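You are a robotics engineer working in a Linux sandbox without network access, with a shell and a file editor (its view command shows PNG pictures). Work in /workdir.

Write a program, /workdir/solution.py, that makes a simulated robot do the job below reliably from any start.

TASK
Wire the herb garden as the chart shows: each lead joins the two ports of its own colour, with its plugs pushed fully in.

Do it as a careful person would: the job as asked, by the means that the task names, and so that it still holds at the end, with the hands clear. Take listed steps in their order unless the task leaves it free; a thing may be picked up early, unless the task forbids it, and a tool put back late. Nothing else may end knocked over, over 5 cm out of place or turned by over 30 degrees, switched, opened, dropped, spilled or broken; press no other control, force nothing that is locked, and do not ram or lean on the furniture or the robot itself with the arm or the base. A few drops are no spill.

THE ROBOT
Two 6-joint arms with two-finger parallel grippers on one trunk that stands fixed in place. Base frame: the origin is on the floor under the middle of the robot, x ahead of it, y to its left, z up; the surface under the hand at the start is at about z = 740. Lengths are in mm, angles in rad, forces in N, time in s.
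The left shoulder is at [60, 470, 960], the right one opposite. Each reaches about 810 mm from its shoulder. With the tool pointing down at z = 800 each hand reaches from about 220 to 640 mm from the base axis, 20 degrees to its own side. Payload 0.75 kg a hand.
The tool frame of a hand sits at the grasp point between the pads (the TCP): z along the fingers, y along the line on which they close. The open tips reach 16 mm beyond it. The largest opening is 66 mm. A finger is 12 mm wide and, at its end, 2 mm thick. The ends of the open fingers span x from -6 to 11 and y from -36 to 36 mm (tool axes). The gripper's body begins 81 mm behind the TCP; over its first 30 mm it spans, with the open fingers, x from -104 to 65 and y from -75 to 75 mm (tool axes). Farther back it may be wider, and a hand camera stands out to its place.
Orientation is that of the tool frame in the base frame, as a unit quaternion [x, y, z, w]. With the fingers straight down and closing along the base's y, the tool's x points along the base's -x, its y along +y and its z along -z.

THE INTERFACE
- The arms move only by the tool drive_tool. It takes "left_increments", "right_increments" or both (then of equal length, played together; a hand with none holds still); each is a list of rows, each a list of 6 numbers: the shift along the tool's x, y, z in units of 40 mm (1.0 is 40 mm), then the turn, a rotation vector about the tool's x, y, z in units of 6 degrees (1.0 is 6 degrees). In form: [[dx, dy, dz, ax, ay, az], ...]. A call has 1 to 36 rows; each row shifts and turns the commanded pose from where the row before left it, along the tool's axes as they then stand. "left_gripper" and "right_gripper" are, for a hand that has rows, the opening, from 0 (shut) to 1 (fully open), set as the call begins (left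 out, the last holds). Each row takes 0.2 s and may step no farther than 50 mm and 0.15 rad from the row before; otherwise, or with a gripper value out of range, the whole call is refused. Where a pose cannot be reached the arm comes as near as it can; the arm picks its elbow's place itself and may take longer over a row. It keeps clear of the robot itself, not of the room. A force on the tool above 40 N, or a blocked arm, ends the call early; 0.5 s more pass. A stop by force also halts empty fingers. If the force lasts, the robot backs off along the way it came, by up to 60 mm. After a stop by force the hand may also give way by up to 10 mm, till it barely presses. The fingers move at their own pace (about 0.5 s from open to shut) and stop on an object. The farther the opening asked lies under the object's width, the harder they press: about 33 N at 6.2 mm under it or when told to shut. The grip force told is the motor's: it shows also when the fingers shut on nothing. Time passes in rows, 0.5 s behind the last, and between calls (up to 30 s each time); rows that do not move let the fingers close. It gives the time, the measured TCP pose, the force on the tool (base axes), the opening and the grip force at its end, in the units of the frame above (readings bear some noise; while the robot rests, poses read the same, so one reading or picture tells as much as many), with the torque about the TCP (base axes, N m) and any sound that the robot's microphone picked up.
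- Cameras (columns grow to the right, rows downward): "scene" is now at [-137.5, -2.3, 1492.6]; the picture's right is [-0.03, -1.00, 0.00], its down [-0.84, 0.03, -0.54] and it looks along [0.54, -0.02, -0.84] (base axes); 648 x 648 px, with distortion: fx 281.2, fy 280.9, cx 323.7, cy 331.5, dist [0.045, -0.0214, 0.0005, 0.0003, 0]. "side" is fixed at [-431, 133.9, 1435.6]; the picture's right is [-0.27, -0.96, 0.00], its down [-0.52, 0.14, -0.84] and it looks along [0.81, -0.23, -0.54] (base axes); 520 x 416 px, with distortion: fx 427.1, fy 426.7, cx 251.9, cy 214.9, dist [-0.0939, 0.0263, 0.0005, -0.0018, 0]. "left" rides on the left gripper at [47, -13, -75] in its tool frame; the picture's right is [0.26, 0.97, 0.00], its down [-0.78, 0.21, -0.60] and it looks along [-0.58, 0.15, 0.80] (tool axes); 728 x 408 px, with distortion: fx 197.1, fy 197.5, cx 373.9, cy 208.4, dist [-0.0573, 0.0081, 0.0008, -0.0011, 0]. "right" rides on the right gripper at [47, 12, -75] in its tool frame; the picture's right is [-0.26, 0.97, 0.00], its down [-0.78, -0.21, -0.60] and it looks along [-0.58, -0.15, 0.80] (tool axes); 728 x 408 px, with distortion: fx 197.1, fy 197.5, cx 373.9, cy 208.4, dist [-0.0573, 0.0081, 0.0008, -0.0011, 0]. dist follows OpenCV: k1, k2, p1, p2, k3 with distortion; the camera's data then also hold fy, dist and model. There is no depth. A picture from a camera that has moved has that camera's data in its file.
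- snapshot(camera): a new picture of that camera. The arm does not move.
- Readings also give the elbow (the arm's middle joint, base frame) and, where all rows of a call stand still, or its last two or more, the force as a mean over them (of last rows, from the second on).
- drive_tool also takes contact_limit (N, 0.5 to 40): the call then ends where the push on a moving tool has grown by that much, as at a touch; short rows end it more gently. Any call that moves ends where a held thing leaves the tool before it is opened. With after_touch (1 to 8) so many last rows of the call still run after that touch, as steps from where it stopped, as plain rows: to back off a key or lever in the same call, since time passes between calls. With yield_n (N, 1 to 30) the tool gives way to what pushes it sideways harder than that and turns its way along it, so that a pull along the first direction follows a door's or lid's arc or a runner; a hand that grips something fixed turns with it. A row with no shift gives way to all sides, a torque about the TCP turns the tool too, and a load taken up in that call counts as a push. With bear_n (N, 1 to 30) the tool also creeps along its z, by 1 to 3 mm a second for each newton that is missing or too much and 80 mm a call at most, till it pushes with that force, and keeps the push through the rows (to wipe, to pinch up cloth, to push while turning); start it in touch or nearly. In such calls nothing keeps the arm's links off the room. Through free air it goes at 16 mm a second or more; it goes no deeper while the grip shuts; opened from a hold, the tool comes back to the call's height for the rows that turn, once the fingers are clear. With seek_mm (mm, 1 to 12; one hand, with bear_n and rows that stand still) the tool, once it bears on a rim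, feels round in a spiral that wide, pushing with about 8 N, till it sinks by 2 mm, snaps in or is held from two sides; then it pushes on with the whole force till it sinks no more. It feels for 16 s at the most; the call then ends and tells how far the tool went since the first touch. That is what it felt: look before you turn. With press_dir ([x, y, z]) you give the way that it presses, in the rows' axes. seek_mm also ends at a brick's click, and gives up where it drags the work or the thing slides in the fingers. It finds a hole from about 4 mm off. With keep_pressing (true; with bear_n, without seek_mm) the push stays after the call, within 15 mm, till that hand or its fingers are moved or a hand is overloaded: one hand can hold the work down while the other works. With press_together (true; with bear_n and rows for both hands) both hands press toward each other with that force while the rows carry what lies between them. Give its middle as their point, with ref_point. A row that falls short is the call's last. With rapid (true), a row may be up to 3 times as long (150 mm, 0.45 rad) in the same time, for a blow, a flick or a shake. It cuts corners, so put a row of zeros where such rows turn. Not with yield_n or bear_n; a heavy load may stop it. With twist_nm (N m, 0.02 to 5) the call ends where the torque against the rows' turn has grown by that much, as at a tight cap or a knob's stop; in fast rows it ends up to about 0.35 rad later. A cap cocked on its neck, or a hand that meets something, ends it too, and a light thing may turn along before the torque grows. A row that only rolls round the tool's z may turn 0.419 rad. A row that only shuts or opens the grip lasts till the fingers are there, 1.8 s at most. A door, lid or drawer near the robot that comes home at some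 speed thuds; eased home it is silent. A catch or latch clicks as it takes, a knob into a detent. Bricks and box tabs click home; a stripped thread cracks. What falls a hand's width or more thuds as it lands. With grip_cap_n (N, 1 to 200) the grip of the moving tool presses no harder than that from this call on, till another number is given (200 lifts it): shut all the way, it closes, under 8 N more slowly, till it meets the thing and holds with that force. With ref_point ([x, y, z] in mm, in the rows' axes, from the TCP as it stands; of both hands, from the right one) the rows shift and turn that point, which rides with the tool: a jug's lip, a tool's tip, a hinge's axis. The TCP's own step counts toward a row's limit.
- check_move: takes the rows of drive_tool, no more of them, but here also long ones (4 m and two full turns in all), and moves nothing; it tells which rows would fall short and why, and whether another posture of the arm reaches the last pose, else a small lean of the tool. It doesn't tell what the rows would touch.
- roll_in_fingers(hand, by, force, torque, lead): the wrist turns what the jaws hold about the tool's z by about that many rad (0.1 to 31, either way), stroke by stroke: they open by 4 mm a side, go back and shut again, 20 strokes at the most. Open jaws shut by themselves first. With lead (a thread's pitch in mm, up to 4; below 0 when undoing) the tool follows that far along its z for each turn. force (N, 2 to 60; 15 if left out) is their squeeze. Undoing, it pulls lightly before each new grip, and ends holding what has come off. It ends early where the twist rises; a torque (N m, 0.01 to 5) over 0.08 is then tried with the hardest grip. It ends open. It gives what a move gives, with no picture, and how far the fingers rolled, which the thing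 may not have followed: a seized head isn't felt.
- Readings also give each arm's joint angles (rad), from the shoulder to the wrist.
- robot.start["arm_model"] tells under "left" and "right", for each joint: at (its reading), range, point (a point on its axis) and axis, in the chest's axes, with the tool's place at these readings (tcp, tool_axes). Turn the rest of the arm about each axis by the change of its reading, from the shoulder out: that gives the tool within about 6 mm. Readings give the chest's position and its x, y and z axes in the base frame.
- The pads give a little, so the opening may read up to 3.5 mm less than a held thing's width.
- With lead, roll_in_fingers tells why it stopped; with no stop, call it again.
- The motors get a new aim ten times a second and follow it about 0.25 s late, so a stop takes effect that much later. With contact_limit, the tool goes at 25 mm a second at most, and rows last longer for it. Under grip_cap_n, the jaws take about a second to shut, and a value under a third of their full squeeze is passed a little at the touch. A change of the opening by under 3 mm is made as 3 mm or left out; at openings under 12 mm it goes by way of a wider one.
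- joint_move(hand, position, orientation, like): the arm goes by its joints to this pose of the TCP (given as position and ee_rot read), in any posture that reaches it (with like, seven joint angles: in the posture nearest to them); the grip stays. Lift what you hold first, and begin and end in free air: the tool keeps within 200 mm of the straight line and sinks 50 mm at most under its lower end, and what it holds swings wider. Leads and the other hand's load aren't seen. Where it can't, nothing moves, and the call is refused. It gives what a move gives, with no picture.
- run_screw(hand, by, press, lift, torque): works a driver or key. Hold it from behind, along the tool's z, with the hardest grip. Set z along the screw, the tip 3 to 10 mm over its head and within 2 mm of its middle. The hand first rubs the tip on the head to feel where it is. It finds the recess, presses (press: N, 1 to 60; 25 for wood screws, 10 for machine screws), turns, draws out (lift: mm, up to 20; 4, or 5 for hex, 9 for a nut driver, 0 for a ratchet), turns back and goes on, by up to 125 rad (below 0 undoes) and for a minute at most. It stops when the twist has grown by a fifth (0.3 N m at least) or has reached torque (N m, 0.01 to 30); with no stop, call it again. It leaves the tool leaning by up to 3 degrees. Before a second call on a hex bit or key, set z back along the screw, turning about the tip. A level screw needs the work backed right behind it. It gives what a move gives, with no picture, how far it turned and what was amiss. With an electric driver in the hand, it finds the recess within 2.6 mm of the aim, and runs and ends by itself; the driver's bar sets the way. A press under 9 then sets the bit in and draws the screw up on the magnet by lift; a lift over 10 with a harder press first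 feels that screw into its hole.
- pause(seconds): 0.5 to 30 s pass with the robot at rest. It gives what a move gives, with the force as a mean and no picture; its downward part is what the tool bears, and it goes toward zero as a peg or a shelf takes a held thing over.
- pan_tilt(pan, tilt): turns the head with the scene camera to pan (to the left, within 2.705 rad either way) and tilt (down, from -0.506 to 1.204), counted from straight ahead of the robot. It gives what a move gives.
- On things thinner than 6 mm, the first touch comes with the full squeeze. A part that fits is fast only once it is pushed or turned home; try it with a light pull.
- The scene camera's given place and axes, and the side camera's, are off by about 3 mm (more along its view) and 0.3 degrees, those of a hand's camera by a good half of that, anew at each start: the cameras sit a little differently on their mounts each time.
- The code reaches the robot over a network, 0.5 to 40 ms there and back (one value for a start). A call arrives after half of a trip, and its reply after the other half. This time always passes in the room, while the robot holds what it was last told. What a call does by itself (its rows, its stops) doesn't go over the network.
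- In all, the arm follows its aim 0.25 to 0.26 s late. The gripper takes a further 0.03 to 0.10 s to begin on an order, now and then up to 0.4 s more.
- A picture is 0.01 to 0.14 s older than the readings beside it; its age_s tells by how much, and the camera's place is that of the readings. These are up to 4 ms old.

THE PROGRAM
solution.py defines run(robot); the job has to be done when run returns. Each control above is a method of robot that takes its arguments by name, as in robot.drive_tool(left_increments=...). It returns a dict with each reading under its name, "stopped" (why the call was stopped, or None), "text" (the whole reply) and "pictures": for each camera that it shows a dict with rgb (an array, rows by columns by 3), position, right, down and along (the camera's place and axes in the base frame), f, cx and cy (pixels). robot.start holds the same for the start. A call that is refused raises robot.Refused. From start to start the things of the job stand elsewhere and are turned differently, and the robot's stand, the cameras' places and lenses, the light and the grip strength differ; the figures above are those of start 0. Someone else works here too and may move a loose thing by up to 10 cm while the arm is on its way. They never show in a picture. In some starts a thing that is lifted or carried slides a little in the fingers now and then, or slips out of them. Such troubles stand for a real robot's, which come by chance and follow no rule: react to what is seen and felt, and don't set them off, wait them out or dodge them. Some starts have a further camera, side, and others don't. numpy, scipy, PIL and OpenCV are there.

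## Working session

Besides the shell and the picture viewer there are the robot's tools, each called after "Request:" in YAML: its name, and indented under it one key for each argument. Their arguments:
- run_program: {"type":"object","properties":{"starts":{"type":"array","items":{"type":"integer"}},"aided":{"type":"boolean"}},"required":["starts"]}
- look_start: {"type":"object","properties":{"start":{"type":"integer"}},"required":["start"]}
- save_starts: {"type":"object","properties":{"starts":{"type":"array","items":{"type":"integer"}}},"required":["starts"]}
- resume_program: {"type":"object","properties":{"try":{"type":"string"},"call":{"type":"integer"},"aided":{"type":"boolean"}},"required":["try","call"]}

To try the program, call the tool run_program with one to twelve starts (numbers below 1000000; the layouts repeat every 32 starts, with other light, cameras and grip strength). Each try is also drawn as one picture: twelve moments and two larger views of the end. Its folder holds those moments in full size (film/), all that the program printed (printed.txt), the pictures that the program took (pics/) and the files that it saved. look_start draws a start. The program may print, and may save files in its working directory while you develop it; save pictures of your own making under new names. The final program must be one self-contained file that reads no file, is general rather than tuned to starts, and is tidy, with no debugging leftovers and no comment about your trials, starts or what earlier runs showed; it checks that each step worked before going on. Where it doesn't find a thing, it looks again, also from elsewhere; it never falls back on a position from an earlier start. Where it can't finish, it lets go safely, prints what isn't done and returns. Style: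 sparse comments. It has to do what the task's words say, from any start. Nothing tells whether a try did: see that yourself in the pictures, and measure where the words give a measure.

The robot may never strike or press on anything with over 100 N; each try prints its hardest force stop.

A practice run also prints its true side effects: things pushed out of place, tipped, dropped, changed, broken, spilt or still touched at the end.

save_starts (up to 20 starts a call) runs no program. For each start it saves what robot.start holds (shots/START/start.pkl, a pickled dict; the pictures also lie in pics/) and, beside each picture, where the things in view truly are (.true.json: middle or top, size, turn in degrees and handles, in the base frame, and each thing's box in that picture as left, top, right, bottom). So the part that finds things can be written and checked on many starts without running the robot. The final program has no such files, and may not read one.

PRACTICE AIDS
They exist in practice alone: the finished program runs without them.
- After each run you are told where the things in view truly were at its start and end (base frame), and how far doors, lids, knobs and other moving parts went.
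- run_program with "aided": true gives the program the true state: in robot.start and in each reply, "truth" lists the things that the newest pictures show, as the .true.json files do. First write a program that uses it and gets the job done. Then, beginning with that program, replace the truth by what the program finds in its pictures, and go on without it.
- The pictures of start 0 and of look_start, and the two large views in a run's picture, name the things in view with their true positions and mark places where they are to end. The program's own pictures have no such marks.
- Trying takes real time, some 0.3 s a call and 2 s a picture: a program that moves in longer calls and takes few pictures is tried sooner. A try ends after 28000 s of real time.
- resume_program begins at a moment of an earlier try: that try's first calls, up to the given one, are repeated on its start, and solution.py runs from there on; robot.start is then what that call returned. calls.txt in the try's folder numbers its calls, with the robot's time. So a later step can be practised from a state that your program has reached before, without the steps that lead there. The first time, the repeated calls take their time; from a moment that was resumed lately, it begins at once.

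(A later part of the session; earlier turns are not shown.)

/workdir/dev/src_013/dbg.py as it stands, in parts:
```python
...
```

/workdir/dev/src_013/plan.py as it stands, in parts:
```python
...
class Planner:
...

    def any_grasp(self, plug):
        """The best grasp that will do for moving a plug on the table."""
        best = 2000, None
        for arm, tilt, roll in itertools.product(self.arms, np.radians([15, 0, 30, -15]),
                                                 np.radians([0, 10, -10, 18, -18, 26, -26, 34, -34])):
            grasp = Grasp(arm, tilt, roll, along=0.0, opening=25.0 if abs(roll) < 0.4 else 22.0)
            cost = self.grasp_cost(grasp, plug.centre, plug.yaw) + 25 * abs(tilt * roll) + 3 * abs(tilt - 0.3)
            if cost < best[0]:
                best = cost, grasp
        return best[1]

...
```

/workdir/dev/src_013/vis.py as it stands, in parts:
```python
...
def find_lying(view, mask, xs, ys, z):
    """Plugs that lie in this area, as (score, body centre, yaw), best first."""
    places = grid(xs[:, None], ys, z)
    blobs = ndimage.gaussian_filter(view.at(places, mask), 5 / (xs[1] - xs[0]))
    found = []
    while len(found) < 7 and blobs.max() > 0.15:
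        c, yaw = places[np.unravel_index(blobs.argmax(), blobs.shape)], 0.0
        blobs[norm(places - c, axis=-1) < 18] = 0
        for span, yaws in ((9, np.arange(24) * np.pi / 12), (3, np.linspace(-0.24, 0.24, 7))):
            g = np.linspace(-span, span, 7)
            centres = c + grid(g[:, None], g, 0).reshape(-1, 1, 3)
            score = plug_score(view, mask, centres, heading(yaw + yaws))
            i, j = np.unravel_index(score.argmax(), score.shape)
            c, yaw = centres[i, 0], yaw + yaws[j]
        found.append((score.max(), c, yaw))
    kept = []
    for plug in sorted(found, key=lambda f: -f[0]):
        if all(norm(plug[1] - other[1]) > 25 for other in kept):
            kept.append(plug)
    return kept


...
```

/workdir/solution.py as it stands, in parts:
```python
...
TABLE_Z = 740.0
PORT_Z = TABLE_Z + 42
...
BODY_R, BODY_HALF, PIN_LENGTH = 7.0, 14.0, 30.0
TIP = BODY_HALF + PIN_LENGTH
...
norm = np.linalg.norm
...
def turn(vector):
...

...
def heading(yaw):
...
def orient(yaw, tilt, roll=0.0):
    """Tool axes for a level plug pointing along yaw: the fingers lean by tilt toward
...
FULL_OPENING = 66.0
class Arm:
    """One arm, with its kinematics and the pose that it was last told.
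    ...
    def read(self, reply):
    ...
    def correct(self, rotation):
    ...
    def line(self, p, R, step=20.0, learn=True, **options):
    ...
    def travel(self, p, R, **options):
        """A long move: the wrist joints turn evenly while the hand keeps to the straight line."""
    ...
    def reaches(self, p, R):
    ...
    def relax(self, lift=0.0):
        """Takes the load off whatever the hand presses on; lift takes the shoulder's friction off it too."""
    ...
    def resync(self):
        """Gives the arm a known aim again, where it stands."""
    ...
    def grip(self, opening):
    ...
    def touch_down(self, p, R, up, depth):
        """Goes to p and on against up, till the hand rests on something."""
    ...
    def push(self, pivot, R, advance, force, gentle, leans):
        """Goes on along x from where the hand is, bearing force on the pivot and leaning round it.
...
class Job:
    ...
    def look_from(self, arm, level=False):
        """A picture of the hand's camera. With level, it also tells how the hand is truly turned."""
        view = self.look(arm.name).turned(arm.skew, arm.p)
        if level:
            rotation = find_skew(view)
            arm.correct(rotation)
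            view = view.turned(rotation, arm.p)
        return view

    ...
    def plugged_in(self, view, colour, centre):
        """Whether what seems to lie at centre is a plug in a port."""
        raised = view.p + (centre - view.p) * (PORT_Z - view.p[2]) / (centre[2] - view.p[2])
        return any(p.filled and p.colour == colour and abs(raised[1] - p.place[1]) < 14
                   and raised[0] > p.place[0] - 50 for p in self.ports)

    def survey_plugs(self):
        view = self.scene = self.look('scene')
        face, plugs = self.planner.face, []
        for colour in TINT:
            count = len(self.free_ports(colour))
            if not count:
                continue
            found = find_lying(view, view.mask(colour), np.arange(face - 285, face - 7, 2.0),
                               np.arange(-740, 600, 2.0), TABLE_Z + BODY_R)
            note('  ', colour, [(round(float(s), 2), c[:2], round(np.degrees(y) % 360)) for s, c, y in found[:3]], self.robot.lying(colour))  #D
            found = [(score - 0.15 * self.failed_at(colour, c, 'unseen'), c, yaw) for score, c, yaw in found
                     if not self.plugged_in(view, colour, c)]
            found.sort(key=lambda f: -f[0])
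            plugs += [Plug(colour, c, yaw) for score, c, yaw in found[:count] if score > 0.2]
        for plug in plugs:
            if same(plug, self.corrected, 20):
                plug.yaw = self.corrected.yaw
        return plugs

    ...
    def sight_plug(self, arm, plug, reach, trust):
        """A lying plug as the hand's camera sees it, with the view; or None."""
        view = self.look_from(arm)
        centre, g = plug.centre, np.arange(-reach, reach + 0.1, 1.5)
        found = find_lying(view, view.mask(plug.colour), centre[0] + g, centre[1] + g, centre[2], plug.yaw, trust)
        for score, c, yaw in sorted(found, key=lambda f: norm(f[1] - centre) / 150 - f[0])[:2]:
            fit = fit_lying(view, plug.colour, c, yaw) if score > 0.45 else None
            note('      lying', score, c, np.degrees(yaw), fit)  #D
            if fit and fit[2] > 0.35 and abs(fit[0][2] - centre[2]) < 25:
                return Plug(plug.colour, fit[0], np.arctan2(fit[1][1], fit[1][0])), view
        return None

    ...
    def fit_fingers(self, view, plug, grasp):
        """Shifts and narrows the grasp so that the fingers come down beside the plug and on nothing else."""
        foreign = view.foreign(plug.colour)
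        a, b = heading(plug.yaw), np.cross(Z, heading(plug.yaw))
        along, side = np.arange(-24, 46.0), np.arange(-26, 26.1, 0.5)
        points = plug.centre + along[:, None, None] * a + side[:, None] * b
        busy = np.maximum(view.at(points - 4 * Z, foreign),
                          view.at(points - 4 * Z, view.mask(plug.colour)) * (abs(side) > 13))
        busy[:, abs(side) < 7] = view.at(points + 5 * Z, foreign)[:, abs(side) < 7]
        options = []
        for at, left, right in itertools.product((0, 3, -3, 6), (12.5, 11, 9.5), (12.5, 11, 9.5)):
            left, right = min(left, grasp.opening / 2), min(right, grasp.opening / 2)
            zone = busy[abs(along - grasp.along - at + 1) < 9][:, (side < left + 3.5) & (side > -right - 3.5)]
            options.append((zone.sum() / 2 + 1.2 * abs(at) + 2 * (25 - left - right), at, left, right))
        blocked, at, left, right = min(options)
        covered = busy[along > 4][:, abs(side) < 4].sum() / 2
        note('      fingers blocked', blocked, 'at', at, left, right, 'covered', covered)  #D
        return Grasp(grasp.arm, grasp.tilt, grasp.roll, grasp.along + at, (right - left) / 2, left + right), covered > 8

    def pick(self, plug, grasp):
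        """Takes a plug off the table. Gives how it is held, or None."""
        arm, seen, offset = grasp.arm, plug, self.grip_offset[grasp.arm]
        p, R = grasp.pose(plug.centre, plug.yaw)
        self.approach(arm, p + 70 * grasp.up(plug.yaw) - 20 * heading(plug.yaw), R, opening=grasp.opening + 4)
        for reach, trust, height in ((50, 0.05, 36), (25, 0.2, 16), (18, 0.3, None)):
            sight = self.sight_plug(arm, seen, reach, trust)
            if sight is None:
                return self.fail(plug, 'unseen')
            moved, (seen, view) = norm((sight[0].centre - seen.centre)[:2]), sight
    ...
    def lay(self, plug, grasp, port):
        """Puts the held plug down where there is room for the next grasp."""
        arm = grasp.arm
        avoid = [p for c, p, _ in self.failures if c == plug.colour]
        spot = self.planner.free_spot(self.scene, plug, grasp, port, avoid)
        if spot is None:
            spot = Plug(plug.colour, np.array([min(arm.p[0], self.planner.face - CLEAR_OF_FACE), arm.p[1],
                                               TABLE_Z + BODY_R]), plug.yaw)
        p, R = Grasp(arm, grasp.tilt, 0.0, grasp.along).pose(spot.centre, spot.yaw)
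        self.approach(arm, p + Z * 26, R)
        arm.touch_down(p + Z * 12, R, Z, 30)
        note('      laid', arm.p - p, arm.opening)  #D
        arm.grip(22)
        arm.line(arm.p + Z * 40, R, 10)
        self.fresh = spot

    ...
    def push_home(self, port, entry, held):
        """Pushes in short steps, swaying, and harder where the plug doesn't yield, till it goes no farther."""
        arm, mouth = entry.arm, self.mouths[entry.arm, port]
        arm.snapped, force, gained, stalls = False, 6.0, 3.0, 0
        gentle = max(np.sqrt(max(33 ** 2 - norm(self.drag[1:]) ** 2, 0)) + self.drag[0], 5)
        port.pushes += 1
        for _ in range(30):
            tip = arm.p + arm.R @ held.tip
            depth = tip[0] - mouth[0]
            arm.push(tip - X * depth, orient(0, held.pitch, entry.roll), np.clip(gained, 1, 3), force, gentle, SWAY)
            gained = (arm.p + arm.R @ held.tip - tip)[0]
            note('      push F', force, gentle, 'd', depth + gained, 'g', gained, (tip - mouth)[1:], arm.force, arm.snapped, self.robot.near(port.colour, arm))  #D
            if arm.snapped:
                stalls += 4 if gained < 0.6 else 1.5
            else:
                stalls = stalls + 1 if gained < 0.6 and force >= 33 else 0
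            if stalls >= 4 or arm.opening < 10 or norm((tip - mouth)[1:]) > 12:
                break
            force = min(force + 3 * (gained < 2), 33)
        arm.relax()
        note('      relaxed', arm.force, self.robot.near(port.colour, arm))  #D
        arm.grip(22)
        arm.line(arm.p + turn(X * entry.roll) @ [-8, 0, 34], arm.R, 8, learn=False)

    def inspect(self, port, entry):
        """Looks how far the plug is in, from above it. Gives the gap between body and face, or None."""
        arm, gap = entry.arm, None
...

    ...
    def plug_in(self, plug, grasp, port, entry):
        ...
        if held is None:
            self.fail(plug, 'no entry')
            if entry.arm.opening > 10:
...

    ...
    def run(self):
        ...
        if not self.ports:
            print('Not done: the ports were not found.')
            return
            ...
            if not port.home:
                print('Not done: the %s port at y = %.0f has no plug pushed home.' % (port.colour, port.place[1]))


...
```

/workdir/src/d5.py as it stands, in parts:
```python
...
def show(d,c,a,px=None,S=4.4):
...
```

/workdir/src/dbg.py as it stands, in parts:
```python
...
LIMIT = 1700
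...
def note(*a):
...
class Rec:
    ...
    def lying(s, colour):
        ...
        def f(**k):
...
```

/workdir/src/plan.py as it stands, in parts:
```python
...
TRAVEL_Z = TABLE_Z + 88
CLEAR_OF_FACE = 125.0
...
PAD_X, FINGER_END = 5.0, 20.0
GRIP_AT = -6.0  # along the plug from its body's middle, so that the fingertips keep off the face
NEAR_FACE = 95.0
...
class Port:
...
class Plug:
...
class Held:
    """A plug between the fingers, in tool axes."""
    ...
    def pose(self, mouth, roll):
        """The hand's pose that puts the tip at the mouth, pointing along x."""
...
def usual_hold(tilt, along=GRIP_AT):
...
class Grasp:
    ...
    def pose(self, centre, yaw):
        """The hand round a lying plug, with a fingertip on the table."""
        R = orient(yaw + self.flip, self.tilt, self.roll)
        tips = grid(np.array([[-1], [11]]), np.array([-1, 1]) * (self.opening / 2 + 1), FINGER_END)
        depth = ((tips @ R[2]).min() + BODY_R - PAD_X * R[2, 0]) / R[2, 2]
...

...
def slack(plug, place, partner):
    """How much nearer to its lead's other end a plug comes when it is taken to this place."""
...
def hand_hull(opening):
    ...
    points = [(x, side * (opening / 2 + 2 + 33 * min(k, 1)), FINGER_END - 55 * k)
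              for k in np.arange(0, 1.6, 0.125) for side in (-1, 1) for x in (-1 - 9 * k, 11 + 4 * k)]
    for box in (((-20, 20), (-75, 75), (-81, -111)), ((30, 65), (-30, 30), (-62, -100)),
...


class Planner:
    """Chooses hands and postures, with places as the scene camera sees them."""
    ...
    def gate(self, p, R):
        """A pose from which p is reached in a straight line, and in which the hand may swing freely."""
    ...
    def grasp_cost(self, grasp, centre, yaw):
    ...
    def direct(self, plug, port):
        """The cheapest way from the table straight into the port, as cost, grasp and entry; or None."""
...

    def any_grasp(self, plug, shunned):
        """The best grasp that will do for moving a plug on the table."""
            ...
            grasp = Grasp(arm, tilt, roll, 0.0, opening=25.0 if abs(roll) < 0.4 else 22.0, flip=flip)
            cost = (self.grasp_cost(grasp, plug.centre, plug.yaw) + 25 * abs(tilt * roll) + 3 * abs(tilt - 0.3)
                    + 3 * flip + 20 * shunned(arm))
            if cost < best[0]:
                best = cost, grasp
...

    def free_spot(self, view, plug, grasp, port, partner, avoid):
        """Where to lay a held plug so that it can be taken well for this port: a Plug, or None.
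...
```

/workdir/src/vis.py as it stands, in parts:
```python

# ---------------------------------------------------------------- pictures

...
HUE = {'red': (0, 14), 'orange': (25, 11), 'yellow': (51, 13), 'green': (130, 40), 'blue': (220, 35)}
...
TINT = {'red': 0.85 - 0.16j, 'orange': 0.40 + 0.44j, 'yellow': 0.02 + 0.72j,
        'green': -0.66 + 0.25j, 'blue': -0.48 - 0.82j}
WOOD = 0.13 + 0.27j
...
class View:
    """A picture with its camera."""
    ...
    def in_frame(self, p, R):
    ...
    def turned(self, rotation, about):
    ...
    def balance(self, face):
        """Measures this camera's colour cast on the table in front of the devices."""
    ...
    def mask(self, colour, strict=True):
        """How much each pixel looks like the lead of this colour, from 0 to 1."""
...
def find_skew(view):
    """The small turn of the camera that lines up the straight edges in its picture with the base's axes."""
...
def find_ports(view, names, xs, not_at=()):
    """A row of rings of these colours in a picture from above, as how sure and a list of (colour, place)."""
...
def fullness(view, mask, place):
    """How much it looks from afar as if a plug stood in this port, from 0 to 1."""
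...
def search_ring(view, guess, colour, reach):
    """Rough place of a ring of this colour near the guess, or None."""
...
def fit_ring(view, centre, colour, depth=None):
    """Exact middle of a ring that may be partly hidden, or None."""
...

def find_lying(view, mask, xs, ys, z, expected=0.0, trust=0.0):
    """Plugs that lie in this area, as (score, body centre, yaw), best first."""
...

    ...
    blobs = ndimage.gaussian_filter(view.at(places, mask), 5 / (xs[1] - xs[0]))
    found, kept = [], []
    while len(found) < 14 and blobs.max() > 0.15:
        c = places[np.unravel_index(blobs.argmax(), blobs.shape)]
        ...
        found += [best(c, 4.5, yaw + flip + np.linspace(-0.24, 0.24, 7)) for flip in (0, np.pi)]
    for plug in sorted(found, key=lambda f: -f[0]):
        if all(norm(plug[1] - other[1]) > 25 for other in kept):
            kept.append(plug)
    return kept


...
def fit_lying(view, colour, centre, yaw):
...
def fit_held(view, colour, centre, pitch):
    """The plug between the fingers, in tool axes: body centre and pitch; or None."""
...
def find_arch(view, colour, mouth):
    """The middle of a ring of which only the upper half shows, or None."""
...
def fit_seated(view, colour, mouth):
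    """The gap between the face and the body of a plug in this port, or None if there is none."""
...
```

```bash
cd /workdir/src; python3 - <<'E'
s=open('plan.py').read()
def rep(a,b):
    global s
    assert s.count(a)==1,(s.count(a),a)
    s=s.replace(a,b)
rep("def any_grasp(self, plug, shunned):","def any_grasp(self, plug):")
rep("""            cost = (self.grasp_cost(grasp, plug.centre, plug.yaw) + 25 * abs(tilt * roll) + 3 * abs(tilt - 0.3)
                    + 3 * flip + 20 * shunned(arm))
""","""            cost = 25 * abs(tilt * roll) + 3 * abs(tilt - 0.3) + 3 * flip
            if cost < best[0]:
                cost += self.grasp_cost(grasp, plug.centre, plug.yaw)
""")
rep("for x in (-1 - 9 * k, 11 + 4 * k)","for x in (-5 - 5 * k, 11 + 4 * k)")
rep("np.array([[-1], [11]])","np.array([[-4], [11]])")
open('plan.py','w').write(s)
E
cat > job.py <<'E'

# ---------------------------------------------------------------- the job

MAX_ROUNDS = 45
HEAD_POSES = ((-0.05, 0.95), (0.1, 0.85), (-0.2, 1.05), (0.0, 0.75))
SWAY = np.radians([(3, 0, 1.5), (0, 1.5, 0), (-3, 0, -1.5), (0, -1.5, 0)] * 2 + [(0, 0, 0)])
MISSES = ((0, 0), (0, 0), (0, 2.5), (0, -2.5), (-2.5, 0), (2.5, 0))


def same(plug, other, within):
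    return other is not None and other.colour == plug.colour and norm(other.centre - plug.centre) < within


def holding(arm):
    return 10 < arm.opening < 15


class Job:
    def __init__(self, robot):
        self.robot = robot
        self.arms = [Arm(robot, 'left'), Arm(robot, 'right')]
        self.wood, self.mouths = {}, {}
        self.grip_offset = {arm: np.zeros(3) for arm in self.arms}
        self.ports, self.planner, self.scene = [], None, None
        self.failures, self.searches = [], 0
        self.fresh = self.corrected = None
        self.drag = np.zeros(3)

    def failed_at(self, colour, place, *kinds):
        return sum(c == colour and norm(p - place) < 25 and (kind in kinds or not kinds)
                   for c, p, kind in self.failures)

    def fail(self, plug, kind):
        note('   FAIL', plug.colour, kind)  #D
        self.failures.append((plug.colour, plug.centre, kind))

    # ---- looking from afar

    def look(self, camera):
        view = View(self.robot.snapshot(camera=camera)['pictures'][camera], self.wood.get(camera, WOOD))
        note('      pic', self.robot.n, camera)  #D
        if camera not in self.wood and self.planner:
            self.wood[camera] = view.balance(self.planner.face)
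        return view

    def look_from(self, arm, level=False):
        """A picture of the hand's camera. With level, it also tells how the hand is truly turned."""
        view = self.look(arm.name).turned(arm.skew, arm.p)
        if level:
            rotation = find_skew(view)
            arm.correct(rotation)
            view = view.turned(rotation, arm.p)
        return view

    def survey_ports(self):
        best = 0, []
        for pan, tilt in HEAD_POSES:
            self.robot.pan_tilt(pan=pan, tilt=tilt)
            view = self.look('scene')
            view.balance(500)
            best = max(best, find_ports(view, 2 * list(HUE), np.arange(380, 680, 2.0)), key=lambda found: found[0])
            if best[0] > 2.2:
                break
        if best[0] > 0.3:
            self.ports = [Port(*found) for found in best[1]]
            self.planner = Planner(self.arms, self.ports)
        note('ports', [(p.colour, p.place) for p in self.ports])  #D

    def find_again(self, port):
        """Looks anew for a port that the hand did not find where it was expected."""
        self.failures.append((port.colour, port.place, 'no port'))
        misses = [p for c, p, kind in self.failures if kind == 'no port' and c == port.colour]
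        not_at = [p[1] for p in misses if self.failed_at(port.colour, p, 'no port') > 1]
        pan, tilt = HEAD_POSES[len(misses) % len(HEAD_POSES)]
        self.robot.pan_tilt(pan=pan, tilt=tilt)
        sure, found = find_ports(self.look('scene'), [port.colour], self.planner.face + np.arange(-10, 10.1, 2),
                                 not_at + [p.place[1] for p in self.ports if p is not port])
        if sure > 1:
            port.place = found[0][1]
            self.planner.entries.clear()

    def free_ports(self, colour):
        return [p for p in self.ports if p.colour == colour and not p.filled]

    def plugged_in(self, view, colour, centre):
        """Whether what seems to lie at centre is a plug in a port."""
        raised = view.p + (centre - view.p) * (PORT_Z - view.p[2]) / (centre[2] - view.p[2])
        return any(p.filled and p.colour == colour and abs(raised[1] - p.place[1]) < 14
                   and raised[0] > p.place[0] - 50 for p in self.ports)

    def survey_plugs(self, views):
        """The loose plugs that these pictures show."""
        face, plugs = self.planner.face, []
        for colour in filter(self.free_ports, TINT):
            found = [(score - 0.15 * self.failed_at(colour, c, 'unseen'), c, yaw) for view in views
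                     for score, c, yaw in find_lying(view, view.mask(colour), np.arange(face - 285, face - 7, 2.0),
                                                     np.arange(-740, 600, 2.0), TABLE_Z + BODY_R)
                     if not self.plugged_in(view, colour, c)]
            found.sort(key=lambda f: -f[0])
            note('  ', colour, [(round(float(s), 2), c[:2], round(np.degrees(y) % 360)) for s, c, y in found[:3]], self.robot.lying(colour))  #D
            plugs += [Plug(colour, c, yaw) for score, c, yaw in apart(found)[:len(self.free_ports(colour))]
                      if score > 0.2]
        for plug in plugs:
            if same(plug, self.corrected, 20):
                plug.yaw = self.corrected.yaw
        return plugs

    def look_over_table(self):
        """Pictures of the whole table from the hands' cameras."""
        views = []
        for arm in self.arms:
            for y in (0.8 * arm.shoulder[1], 0.25 * arm.shoulder[1]):
                arm.travel(np.array([self.planner.face - 170, y, TABLE_Z + 170]), orient(0, -0.15),
                           opening=FULL_OPENING)
                views.append(self.look_from(arm, level=True))
            self.park(arm)
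        return views

    def in_doubt(self, port):
        """Whether a port that was worked on needs another look from close by."""
        own = self.scene.mask(port.colour, False)
        if not port.filled:
            return fullness(self.scene, own, port.place) > 0.55
        if fullness(self.scene, np.max([self.scene.mask(c, False) for c in TINT], 0), port.place) < 0.3:
            port.snapped = port.home = False
        return not port.home

    # ---- looking from close by

    def sight_plug(self, arm, plug, reach, trust):
        """A lying plug as the hand's camera sees it, with the view; or None."""
        view = self.look_from(arm)
        centre, g = plug.centre, np.arange(-reach, reach + 0.1, 1.5)
        found = find_lying(view, view.mask(plug.colour), centre[0] + g, centre[1] + g, centre[2], plug.yaw, trust)
        for score, c, yaw in sorted(found, key=lambda f: norm(f[1] - centre) / 150 - f[0])[:2]:
            fit = fit_lying(view, plug.colour, c, yaw) if score > 0.4 else None
            note('      lying', score, c, np.degrees(yaw), fit)  #D
            if fit and fit[2] > 0.33 and abs(fit[0][2] - centre[2]) < 25:
                c, a, _ = fit
                return Plug(plug.colour, c, np.arctan2(a[1], a[0]), (2 * (0.026 - a[2]) + plug.dip) / 3), view
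        return None

    def sight_port(self, port, entry):
        """Looks at a port between the open fingers, in the posture that will plug it. False if it isn't there."""
        arm, mouth, hold = entry.arm, port.place, usual_hold(entry.tilt)
        if (arm, port) in self.mouths:
            return True
        self.approach(arm, *hold.pose(mouth + [-26, 0, 11], entry.roll), opening=54)
        for aside in (10, -10, 5, -5, 0):
            view, known = self.look_from(arm, level=True), (arm, port) in self.mouths
            ring = search_ring(view, mouth, port.colour, 12 if known else 32)
            ring = None if ring is None else fit_ring(view, ring, port.colour)
            if ring is not None:
                shift, mouth, aside = norm(ring - mouth), ring, 0
                self.mouths[arm, port] = mouth
                if known and shift < 8:
                    break
            arm.line(*hold.pose(mouth + [-11 if (arm, port) in self.mouths else -26, aside, 11 + aside / 2],
                                entry.roll), 8)
        note('   mouth', mouth, mouth - port.place)  #D
        return (arm, port) in self.mouths

    def sight_held(self, arm, colour, held, weight):
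        """Corrects how a plug is held by a picture; weight is what the picture counts for its place."""
        view = self.look_from(arm)
        fit = fit_held(view.in_frame(arm.p, arm.R), colour, held.centre, held.pitch)
        note('      held', fit and (fit[0], round(np.degrees(fit[1]), 1)), arm.opening, self.robot.near(colour, arm), held.centre, np.degrees(held.pitch))  #D
        if fit:
            shift, swing = fit[0] - held.centre, fit[1] - held.pitch
            held = Held(held.centre + shift * (weight if norm(shift) < 3 else 1),
                        held.pitch + swing * (0.5 if abs(swing) < 0.07 else 0.9))
        return view, held

    def sight_mouth(self, view, port, mouth):
        """The port's middle once more, past the held plug."""
        ring = fit_ring(view, mouth, port.colour, mouth[0])
        if ring is None:
            ring = search_ring(view, mouth, port.colour, 7)
            ring = None if ring is None else fit_ring(view, ring, port.colour, mouth[0])
        if ring is None:
            ring = find_arch(view, port.colour, mouth)
        return ring if ring is not None and norm(ring - mouth) < 7 else mouth

    # ---- moving

    def withdraw(self, arm):
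        p, R = self.planner.gate(arm.p, arm.R)
        if norm(p - arm.p) > 3:
            arm.line(p, R)

    def approach(self, arm, p, R, **options):
        self.withdraw(arm)
        arm.travel(*self.planner.gate(p, R), **options)
        arm.line(p, R, 15)

    def park(self, arm):
        if self.planner:
            self.withdraw(arm)
            arm.line(arm.p + Z * max(TRAVEL_Z + 40 - arm.p[2], 0), arm.R)
        arm.travel(np.array([290, arm.shoulder[1] * 1.03, TABLE_Z + 290]), orient(0, -0.2))
        arm.resync()

    # ---- picking and laying

    def fit_fingers(self, view, plug, grasp):
        """Shifts and narrows the grasp so that the fingers come down beside the plug and on nothing else.

        Also tells whether another lead lies over the plug.
        """
        foreign = view.foreign(plug.colour)
        a, b = heading(plug.yaw), np.cross(Z, heading(plug.yaw))
        along, side = np.arange(-24, 46.0), np.arange(-26, 26.1, 0.5)
        points = plug.centre + along[:, None, None] * a + side[:, None] * b
        busy = np.maximum(view.at(points - 4 * Z, foreign),
                          view.at(points - 4 * Z, view.mask(plug.colour)) * (abs(side) > 13))
        busy[:, abs(side) < 7] = view.at(points + 5 * Z, foreign)[:, abs(side) < 7]
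        options = []
        for at, left, right in itertools.product((0, -2, 3, 6, 10), (12.5, 11, 9.5), (12.5, 11, 9.5)):
            left, right = min(left, grasp.opening / 2), min(right, grasp.opening / 2)
            zone = busy[abs(along - grasp.along - at + 1) < 9][:, (side < left + 3.5) & (side > -right - 3.5)]
            options.append((zone.sum() / 2 + 1.5 * abs(at) + 2 * (25 - left - right), at, left, right))
        blocked, at, left, right = min(options)
        covered = busy[along > 0][:, abs(side) < 4].sum() / 2
        note('      fingers blocked', blocked, 'at', at, left, right, 'covered', covered, 'dip', np.degrees(plug.dip))  #D
        return replace(grasp, along=grasp.along + at, side=(right - left) / 2, opening=left + right), covered > 8

    def home_in(self, plug, grasp):
        """Brings the open hand over a plug. Gives the plug as it is seen from there, with the view; or None."""
        arm, seen = grasp.arm, plug
        p, R = grasp.pose(plug.centre, plug.yaw)
        self.approach(arm, p + 70 * grasp.up(plug.yaw) - 20 * heading(plug.yaw + grasp.flip), R,
                      opening=grasp.opening + 4)
        for reach, trust, height in ((50, 0.05, 36), (25, 0.2, 16), (18, 0.3, None)):
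            sight = self.sight_plug(arm, seen, reach, trust)
            if sight is None:
                return self.fail(plug, 'unseen')
            moved, seen = norm((sight[0].centre - seen.centre)[:2]), sight[0]
            if heading(seen.yaw) @ heading(plug.yaw) < 0.9:
                self.corrected = Plug(plug.colour, plug.centre, seen.yaw)
                return self.fail(plug, 'turned')
            if moved > reach - 10:
                return self.fail(plug, 'moved')
            p, R = grasp.pose(seen.centre, seen.yaw)
            if height:
                arm.line(p + height * grasp.up(seen.yaw) - R @ self.grip_offset[arm], R, 10)
        self.corrected = None
        return sight

    def pick(self, plug, grasp):
        """Takes a plug off the table. Gives how it is held, or None."""
        arm, offset, sight = grasp.arm, self.grip_offset[grasp.arm], self.home_in(plug, grasp)
        if sight is None:
            return None
        seen, view = sight
        grasp, covered = self.fit_fingers(view, seen, grasp)
        dip = seen.dip * np.cos(grasp.flip) * (abs(seen.dip) > 0.09)
        leaning = replace(grasp, tilt=min(grasp.tilt - dip, 0.75))
        if dip and self.planner.grasp_cost(leaning, plug.centre, plug.yaw) < 45:
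            grasp = leaning
        p, R = grasp.pose(seen.centre, seen.yaw)
        p, up = p - R @ offset, grasp.up(seen.yaw)
        if not arm.reaches(p, R):
            return self.fail(plug, 'cramped')
        arm.line(p + 10 * up, R, 3, opening=grasp.opening)
        arm.touch_down(p + 6 * up, R, up, 9 if seen.dip > 0.14 else 15)
        note('      touch', R.T @ (arm.p - p), arm.force)  #D
        if abs(grasp.roll) > 0.2:
            arm.grip(17)
            arm.touch_down(arm.p, R, Z, 6)
            note('      touch', R.T @ (arm.p - p), arm.force)  #D
        held = Held(arm.R.T @ (seen.centre - arm.p) * [1, 0, 1] + offset, grasp.tilt + dip)
        arm.grip(0)
        note('      shut', arm.opening, held.centre)  #D
        if not holding(arm):
            arm.grip(grasp.opening)
            arm.line(arm.p + 40 * up, R, 10)
            return self.fail(plug, 'missed')
        if covered:
            arm.line(arm.p + 6 * up, R, 6)
            arm.line(arm.p - 45 * heading(seen.yaw) + 4 * up, R, 10)
        arm.line(arm.p + 40 * up, R, 10)
        self.withdraw(arm)
        return held if holding(arm) else self.fail(plug, 'slipped')

    def put_down(self, arm, p, R):
        self.approach(arm, p + Z * 26, R)
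        arm.touch_down(p + Z * 12, R, Z, 30)
        note('      laid', arm.p - p, arm.opening)  #D
        arm.grip(22)
        arm.line(arm.p + Z * 40, R, 10)

    def put_down_here(self, arm):
        self.put_down(arm, np.array([self.planner.face - CLEAR_OF_FACE, arm.p[1], TABLE_Z + FINGER_END]), arm.R)

    def lay(self, plug, grasp, port, partner):
        """Puts the held plug down where there is room for the next grasp."""
        avoid = [p for c, p, _ in self.failures if c == plug.colour]
        spot = self.fresh = self.planner.free_spot(self.scene, plug, grasp, port, partner, avoid)
        if spot:
            self.put_down(grasp.arm, *replace(grasp, roll=0.0).pose(spot.centre, spot.yaw))
        else:
            self.put_down_here(grasp.arm)

    # ---- plugging

    def enter(self, port, held):
        """Finds the port with the held plug's pin and pushes the plug in. False if it wouldn't go in."""
        arm, roll, trim = port.entry.arm, port.entry.roll, np.zeros(3)
        mouth, tries = self.mouths[arm, port], 0

        def advance(x, offset, step):
            """Moves the tip to x before the mouth; gives how far it ends from there."""
            p, R = held.pose(mouth + [x, *offset], roll)
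            arm.line(p + trim, R, step, learn=False)
            error = arm.p + arm.R @ held.tip - mouth - [x, *offset]
            note('      aim', x, error, trim, arm.force, self.robot.near(port.colour, arm))  #D
            return error

        for attempt in range(len(MISSES) + 3):
            _, held = self.sight_held(arm, port.colour, held, 0.5 if attempt else 1)
            self.grip_offset[arm] = held.centre * Y
            if not (holding(arm) and 0.25 < held.pitch < 0.85 and tries < len(MISSES)):
                break
            if not attempt:
                self.approach(arm, *held.pose(mouth + [-45, 0, 6], roll))
            trim -= 0.6 * advance(-26, (0, 2), 6) * [0, 1, 1]
            trim -= 0.6 * advance(-12, (0, 0), 4) * [0, 1, 1]
            self.drag = arm.force
            view, held = self.sight_held(arm, port.colour, held, 0.5)
            mouth = self.mouths[arm, port] = self.sight_mouth(view, port, mouth)
            error = advance(-3, MISSES[tries], 2.5) * [0, 1, 1]
            trim -= 0.6 * error
            if norm(error) < 3:
                tries += 1
                if advance(8, MISSES[tries - 1], 2)[0] > -4.5 and self.push_home(port, held):
                    return True
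            arm.line(*held.pose(mouth + [-18, 0, 0], roll), 6, learn=False)
            arm.line(*held.pose(mouth + [-48, 0, 6], roll), 12, learn=False)
        return False

    def push_home(self, port, held):
        """Pushes in short steps, swaying, and harder where the plug doesn't yield, till it goes no farther.

        False if the plug behaves as one that stands on the face beside the port.
        """
        arm, mouth = port.entry.arm, self.mouths[port.entry.arm, port]
        arm.snapped, force, gained, deepest, stalls = False, 6.0, 3.0, 0.0, 0
        gentle = max(np.sqrt(max(33 ** 2 - norm(self.drag[1:]) ** 2, 0)) + self.drag[0], 5)
        for stroke in range(30):
            before = arm.p + arm.R @ held.tip - mouth
            arm.push(mouth + before * [0, 1, 1], orient(0, held.pitch, port.entry.roll),
                     np.clip(gained, 1, 3), force, gentle, SWAY)
            tip = arm.p + arm.R @ held.tip - mouth
            depth, gained = tip[0], tip[0] - before[0]
            note('      push F', force, gentle, 'd', depth, 'g', gained, tip[1:], arm.force, arm.snapped, self.robot.near(port.colour, arm))  #D
            if arm.snapped:
                stalls += 4 if gained < 0.6 else 1.5
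            elif not holding(arm) or norm(tip[1:]) > 12 or gained > 8.5 or depth > 43 or (stroke and depth < 9.5):
                arm.relax()
                return False
            elif depth > deepest + 0.5:
                deepest, stalls = depth, 0
            else:
                stalls += force >= 30
            if stalls >= 4:
                break
            force = min(force + 3 * (gained < 2), 33)
        port.snapped |= arm.snapped
        arm.relax()
        note('      relaxed', arm.force, self.robot.near(port.colour, arm))  #D
        return True

    def let_go(self, entry):
        arm = entry.arm
        arm.grip(22)
        arm.line(arm.p + turn(X * entry.roll) @ [-4, 0, 34], arm.R, 8, learn=False)

    def inspect(self, port):
        """Looks how far the plug is in, from above it. Gives the gap between body and face, or None."""
        arm, gap = port.entry.arm, None
        for shift in ((0, 0, 0), (-12, 4, 4), (10, -4, 8)):
            arm.line(arm.p + shift, arm.R, 8, learn=False, opening=42)
            view = self.look_from(arm)
            mouth = find_arch(view, port.colour, self.mouths[arm, port])
            gap = None if mouth is None else fit_seated(view, port.colour, mouth)
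            if gap is not None:
                break
        port.filled = port.snapped or gap is not None
        port.home = port.snapped if gap is None else gap < (3.0 if port.snapped else 1.5)
        note('   RESULT', port.colour, gap, port.home, self.robot.near(port.colour, arm), 't', self.robot.time)  #D
        return gap

    def take_again(self, port, gap):
        """Grips a plug that stands out of its port by gap. Gives how it is held, or None."""
        arm, roll, mouth = port.entry.arm, port.entry.roll, self.mouths[port.entry.arm, port]
        held = usual_hold(port.entry.tilt, GRIP_AT - 2)
        held.centre += self.grip_offset[arm]
        tip, up = mouth + X * (PIN_LENGTH - gap), turn(X * roll) @ Z
        p, R = held.pose(tip, roll)
        arm.line(p + 24 * up - 6 * X, R, 6, opening=24)
        arm.line(p + 12 * up - 3 * X, R, 4)
        arm.line(p, R, 4, learn=False)
        arm.grip(0)
        note('      again', arm.opening, arm.p - p)  #D
        axis = arm.R.T @ X
        return Held(arm.R.T @ (tip - TIP * X - arm.p), np.arctan2(axis[2], -axis[0])) if holding(arm) else None

    def secure(self, port):
        """Checks a plug in its port, and pushes it again while it stands out."""
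        for pushes_left in (2, 1, 0):
            gap = self.inspect(port)
            if gap is None or port.home or not pushes_left:
                return
            held = self.take_again(port, gap)
            if held:
                self.push_home(port, held)
            self.let_go(port.entry)

    def revisit(self, port):
        note('VISIT', port.colour, port.place, port.filled)  #D
        port.visits += 1
        entry = port.entry
        p, R = usual_hold(entry.tilt).pose(self.mouths[entry.arm, port] + X * PIN_LENGTH, entry.roll)
        self.approach(entry.arm, p + turn(X * entry.roll) @ [-4, 0, 34], R, opening=42)
        self.secure(port)
        self.park(entry.arm)

    def plug_in(self, plug, partner, port, grasp, entry):
        arm = entry.arm
        if not self.sight_port(port, entry):
            self.fail(plug, 'waiting')
            self.park(arm)
            return self.find_again(port)
        held = self.pick(plug, grasp)
        if held:
            port.entry, port.snapped = entry, False
            if self.enter(port, held):
                self.let_go(entry)
                self.secure(port)
            else:
                self.fail(plug, 'no entry')
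                if holding(arm):
                    self.lay(plug, grasp, port, partner)
        self.park(arm)

    def move(self, plug, partner, port, grasp):
        if self.pick(plug, grasp):
            self.lay(plug, grasp, port, partner)
        self.park(grasp.arm)

    # ---- deciding

    def deal_with(self, plugs):
        """Plugs in or moves the most pressing of these plugs. False if none can be taken.

        Plugs near the devices come first, before others are plugged in over them; of a lead's
        two ends, the one that draws the other along.
        """
        face, options = self.planner.face, []
        near = [p for p in plugs if face - p.centre[0] < NEAR_FACE]
        for plug in plugs:
            partner = next((p for p in plugs if p.colour == plug.colour and p is not plug), None)
            ports = sorted(self.free_ports(plug.colour), key=lambda p: p.place[1])
            if partner:
                port = ports[int(plug.centre[1] > partner.centre[1])]
            else:
                port = ports[int(len(ports) > 1 and np.sin(plug.yaw) > 0)]
            setbacks = self.failed_at(plug.colour, plug.centre, 'unseen', 'missed', 'cramped', 'waiting', 'no entry')
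            cost = face - plug.centre[0] - 100 * same(plug, self.fresh, 40) + 150 * setbacks
            way = self.planner.direct(plug, port)
            if way and not self.failed_at(plug.colour, plug.centre, 'cramped', 'missed') % 2:
                blocked = any(p is not plug and abs(p.centre[1] - port.place[1]) < 75 for p in near)
                pushed = slack(plug, port.place, partner) if partner else 0
                options.append((cost + 300 * blocked + 0.6 * pushed, plug, partner, port, way))
            options.append((cost + (160 if plug in near else 500), plug, partner, port, None))
        self.fresh = None
        for _, plug, partner, port, way in sorted(options, key=lambda option: option[0]):
            if way:
                note('PLUG', plug, way[1].arm.name, np.degrees([way[1].tilt, way[1].roll, way[2].roll]), port.place, way[0], 't', self.robot.time)  #D
                self.plug_in(plug, partner, port, *way[1:])
                return True
            grasp = self.planner.any_grasp(plug)
            if grasp:
                note('MOVE', plug, grasp.arm.name, np.degrees([grasp.tilt, grasp.roll, grasp.flip]), 't', self.robot.time)  #D
                self.move(plug, partner, port, grasp)
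                return True
        return False

    def step(self):
        """Does the next thing that is needed. False if nothing is left that can be done."""
        self.scene = self.look('scene')
        for port in self.ports:
            if port.entry and port.visits < 3 and self.in_doubt(port):
                self.revisit(port)
                return True
        if all(port.filled for port in self.ports):
            return False
        if self.deal_with(self.survey_plugs([self.scene])):
            return True
        self.searches += 1
        note('SEARCH')  #D
        return self.searches <= 4 and self.deal_with(self.survey_plugs(self.look_over_table()))

    def stand_down(self):
        for arm in self.arms:
            arm.resync()
            if holding(arm):
                self.put_down_here(arm)
            self.park(arm)

    def run(self):
        for arm in self.arms:
            self.park(arm)
        self.survey_ports()
        if not self.ports:
            print('Not done: the ports were not found.')
            return
        for _ in range(MAX_ROUNDS):
            if self.robot.time > LIMIT: break  #D
            try:
                if not self.step():
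                    break
            except (self.robot.Refused, ValueError) as trouble:
                import traceback; note('TROUBLE', traceback.format_exc())  #D
                print('A step was broken off:', trouble)
                self.stand_down()
        for port in self.ports:
            if not port.home:
                print('Not done: the %s port at y = %.0f has no plug pushed home.' % (port.colour, port.place[1]))


def run(robot):
    robot = Rec(robot)  #D
    Job(robot).run()
E
python3 - <<'E'
s=open('/workdir/src/vis.py').read()
def rep(a,b):
    global s
    assert s.count(a)==1,(s.count(a),a)
    s=s.replace(a,b)
rep('''    for plug in sorted(found, key=lambda f: -f[0]):
        if all(norm(plug[1] - other[1]) > 25 for other in kept):
            kept.append(plug)
    return kept
''','''    return apart(found)
''')
rep("    found, kept = [], []\n","    found = []\n")
rep('''def find_lying(''','''def apart(found):
    """The best of each group of finds that lie close together, best first."""
    kept = []
    for find in sorted(found, key=lambda f: -f[0]):
        if all(norm(find[1] - other[1]) > 25 for other in kept):
            kept.append(find)
    return kept


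def find_lying(''')
open('/workdir/src/vis.py','w').write(s)
s=open('/workdir/src/job.py').read()
rep('''            found.sort(key=lambda f: -f[0])
''','''            found = apart(found)[:len(self.free_ports(colour)) + 1]  #D
''')
open('/workdir/src/job.py','w').write(s)
E
sed -i 's/^LIMIT = .*/LIMIT = 1900/' dbg.py; ./mk 2>/dev/null || sh mk; python3 -m pyflakes ../solution.py 2>/dev/null | head
```

```text
(no output)
```

```bash
cd /workdir/src; python3 - <<'E'
s=open('job.py').read()
a='''        port.snapped |= arm.snapped
        arm.relax()
'''
assert a in s
s=s.replace(a,'''        arm.relax()
        port.snapped |= arm.snapped
''')
open('job.py','w').write(s)
E
sh mk
```

```text
(no output)
```

Request:
run_program:
  starts: [3,4,5,6]
  aided: true

```text
start 3: the program ran to its end; ended at 867 s after 614 calls; force stops 10, the hardest at 40 N; side effects: none; picture: runs/019_start3/film.png
truly, at the start (base frame, mm): red lead middle [448.0, -29.0, 743.0]; red plug middle [392.0, 267.0, 747.0], turned 8.0 degrees; red plug middle [510.0, -324.0, 747.0], turned -171.0 degrees; yellow lead middle [436.0, -195.0, 744.0]; yellow plug middle [455.0, 17.0, 747.0], turned -4.0 degrees; yellow plug middle [416.0, -406.0, 747.0], turned 174.0 degrees; green lead middle [425.0, 66.0, 747.0]; green plug middle [438.0, 266.0, 747.0], turned 176.0 degrees; green plug middle [427.0, -134.0, 747.0], turned 1.0 degrees; blue lead middle [470.0, -213.0, 744.0]; blue plug middle [508.0, 65.0, 747.0], turned -171.0 degrees; blue plug middle [422.0, -491.0, 747.0], turned -9.0 degrees; orange lead middle [337.0, -56.0, 743.0]; orange plug middle [336.0, 260.0, 747.0], turned 0.0 degrees; orange plug middle [335.0, -372.0, 747.0], turned 179.0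 degrees
truly, at the end (base frame, mm): red lead middle [428.0, 75.0, 756.0]; red plug middle [551.0, 250.0, 782.0], turned -89.0 degrees; red plug middle [551.0, -58.0, 782.0], turned -90.0 degrees; yellow lead middle [467.0, -2.0, 768.0]; yellow plug middle [551.0, 115.0, 782.0], turned -90.0 degrees; yellow plug middle [551.0, -16.0, 782.0], turned -89.0 degrees; green lead middle [444.0, -236.0, 761.0]; green plug middle [551.0, -184.0, 782.0], turned -87.0 degrees; green plug middle [551.0, -290.0, 782.0], turned 92.0 degrees; blue lead middle [419.0, -222.0, 756.0]; blue plug middle [551.0, -100.0, 782.0], turned -93.0 degrees; blue plug middle [551.0, -380.0, 782.0], turned -71.0 degrees; orange lead middle [437.0, -258.0, 763.0]; orange plug middle [551.0, -142.0, 782.0], turned -90.0 degrees; orange plug middle [551.0, -480.0, 782.0], turned -91.0 degrees

start 4: the program ran to its end; ended at 896 s after 615 calls; force stops 4, the hardest at 40 N; side effects: none; picture: runs/019_start4/film.png
truly, at the start (base frame, mm): red lead middle [412.0, 21.0, 743.0]; red plug middle [367.0, 319.0, 747.0], turned 9.0 degrees; red plug middle [455.0, -277.0, 747.0], turned -172.0 degrees; yellow lead middle [398.0, -68.0, 744.0]; yellow plug middle [404.0, 144.0, 747.0], turned -4.0 degrees; yellow plug middle [395.0, -281.0, 747.0], turned 178.0 degrees; green lead middle [362.0, 10.0, 744.0]; green plug middle [363.0, 210.0, 747.0], turned 179.0 degrees; green plug middle [363.0, -190.0, 747.0], turned 1.0 degrees; blue lead middle [314.0, -147.0, 743.0]; blue plug middle [311.0, 140.0, 747.0], turned 1.0 degrees; blue plug middle [316.0, -434.0, 747.0], turned 180.0 degrees; orange lead middle [343.0, -69.0, 743.0]; orange plug middle [329.0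, 247.0, 747.0], turned 3.0 degrees; orange plug middle [355.0, -384.0, 747.0], turned -178.0 degrees
truly, at the end (base frame, mm): red lead middle [405.0, 85.0, 762.0]; red plug middle [501.0, 300.0, 782.0], turned 89.0 degrees; red plug middle [501.0, -8.0, 782.0], turned -90.0 degrees; yellow lead middle [405.0, 56.0, 763.0]; yellow plug middle [501.0, 165.0, 782.0], turned -89.0 degrees; yellow plug middle [501.0, 34.0, 782.0], turned 90.0 degrees; green lead middle [412.0, -159.0, 761.0]; green plug middle [501.0, -134.0, 782.0], turned -86.0 degrees; green plug middle [501.0, -240.0, 782.0], turned -91.0 degrees; blue lead middle [363.0, -194.0, 758.0]; blue plug middle [501.0, -50.0, 782.0], turned -87.0 degrees; blue plug middle [501.0, -330.0, 782.0], turned -92.0 degrees; orange lead middle [354.0, -260.0, 757.0]; orange plug middle [501.0, -92.0, 782.0], turned 3.0 degrees; orange plug middle [501.0, -430.0, 782.0], turned 96.0 degrees

start 5: the program ran to its end; ended at 1083 s after 763 calls; force stops 1, the hardest at 40 N; side effects: none; picture: runs/019_start5/film.png
truly, at the start (base frame, mm): red lead middle [424.0, -5.0, 744.0]; red plug middle [441.0, 295.0, 747.0], turned 179.0 degrees; red plug middle [372.0, -301.0, 747.0], turned -15.0 degrees; yellow lead middle [400.0, -80.0, 745.0]; yellow plug middle [397.0, 132.0, 747.0], turned 1.0 degrees; yellow plug middle [397.0, -292.0, 747.0], turned 179.0 degrees; green lead middle [368.0, 61.0, 745.0]; green plug middle [369.0, 258.0, 747.0], turned -171.0 degrees; green plug middle [359.0, -136.0, 747.0], turned 8.0 degrees; blue lead middle [416.0, -151.0, 743.0]; blue plug middle [340.0, 124.0, 747.0], turned 9.0 degrees; blue plug middle [457.0, -432.0, 747.0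], turned 178.0 degrees; orange lead middle [338.0, -88.0, 743.0]; orange plug middle [332.0, 228.0, 747.0], turned -1.0 degrees; orange plug middle [347.0, -405.0, 747.0], turned -176.0 degrees
truly, at the end (base frame, mm): red lead middle [368.0, 140.0, 755.0]; red plug middle [501.0, 300.0, 782.0], turned 89.0 degrees; red plug middle [501.0, -8.0, 782.0], turned -90.0 degrees; yellow lead middle [389.0, 100.0, 760.0]; yellow plug middle [501.0, 165.0, 782.0], turned -88.0 degrees; yellow plug middle [501.0, 34.0, 782.0], turned -91.0 degrees; green lead middle [407.0, -146.0, 762.0]; green plug middle [501.0, -134.0, 782.0], turned -90.0 degrees; green plug middle [501.0, -240.0, 782.0], turned 91.0 degrees; blue lead middle [436.0, -119.0, 778.0]; blue plug middle [501.0, -50.0, 782.0], turned 89.0 degrees; blue plug middle [501.0, -330.0, 782.0], turned -93.0 degrees; orange lead middle [275.0, -391.0, 661.0]; orange plug middle [215.0, -375.0, 385.0], turned -18.0 degrees; orange plug middle [501.0, -430.0, 782.0], turned 97.0 degrees
Not done: the orange port at y = -90 has no plug pushed home.

start 6: the program ran to its end; ended at 1946 s after 1283 calls; force stops 92, the hardest at 52 N; side effects: hg orange lead b on the floor; hg orange lead a is still touched; picture: runs/019_start6/film.png
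truly, at the start (base frame, mm): red lead middle [477.0, 13.0, 743.0]; red plug middle [478.0, 314.0, 747.0], turned 0.0 degrees; red plug middle [474.0, -288.0, 747.0], turned 179.0 degrees; yellow lead middle [438.0, -185.0, 744.0]; yellow plug middle [451.0, 27.0, 747.0], turned -3.0 degrees; yellow plug middle [423.0, -397.0, 747.0], turned 176.0 degrees; green lead middle [414.0, 24.0, 744.0]; green plug middle [459.0, 219.0, 747.0], turned 166.0 degrees; green plug middle [351.0, -165.0, 747.0], turned -28.0 degrees; blue lead middle [373.0, -155.0, 743.0]; blue plug middle [383.0, 132.0, 747.0], turned -1.0 degrees; blue plug middle [362.0, -442.0, 747.0], turned 177.0 degrees; orange lead middle [316.0, -48.0, 743.0]; orange plug middle [351.0, 266.0, 747.0], turned -6.0 degrees; orange plug middle [280.0, -362.0, 747.0], turned 173.0 degrees
truly, at the end (base frame, mm): red lead middle [456.0, 28.0, 779.0]; red plug middle [501.0, 250.0, 782.0], turned -91.0 degrees; red plug middle [497.0, -58.0, 782.0], turned 91.0 degrees; yellow lead middle [462.0, -10.0, 768.0]; yellow plug middle [501.0, 115.0, 782.0], turned -87.0 degrees; yellow plug middle [501.0, -16.0, 782.0], turned -90.0 degrees; green lead middle [458.0, -168.0, 784.0]; green plug middle [501.0, -184.0, 782.0], turned -89.0 degrees; green plug middle [501.0, -290.0, 782.0], turned -95.0 degrees; blue lead middle [394.0, -200.0, 766.0]; blue plug middle [495.0, -100.0, 782.0], turned -88.0 degrees; blue plug middle [501.0, -380.0, 782.0], turned 93.0 degrees; orange lead middle [201.0, 236.0, 48.0]; orange plug middle [92.0, 19.0, 147.0], turned 14.0 degrees
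Not done: the red port at y = -54 has no plug pushed home.
Not done: the orange port at y = -476 has no plug pushed home.
Not done: the orange port at y = -140 has no plug pushed home.
Not done: the blue port at y = -98 has no plug pushed home.
```

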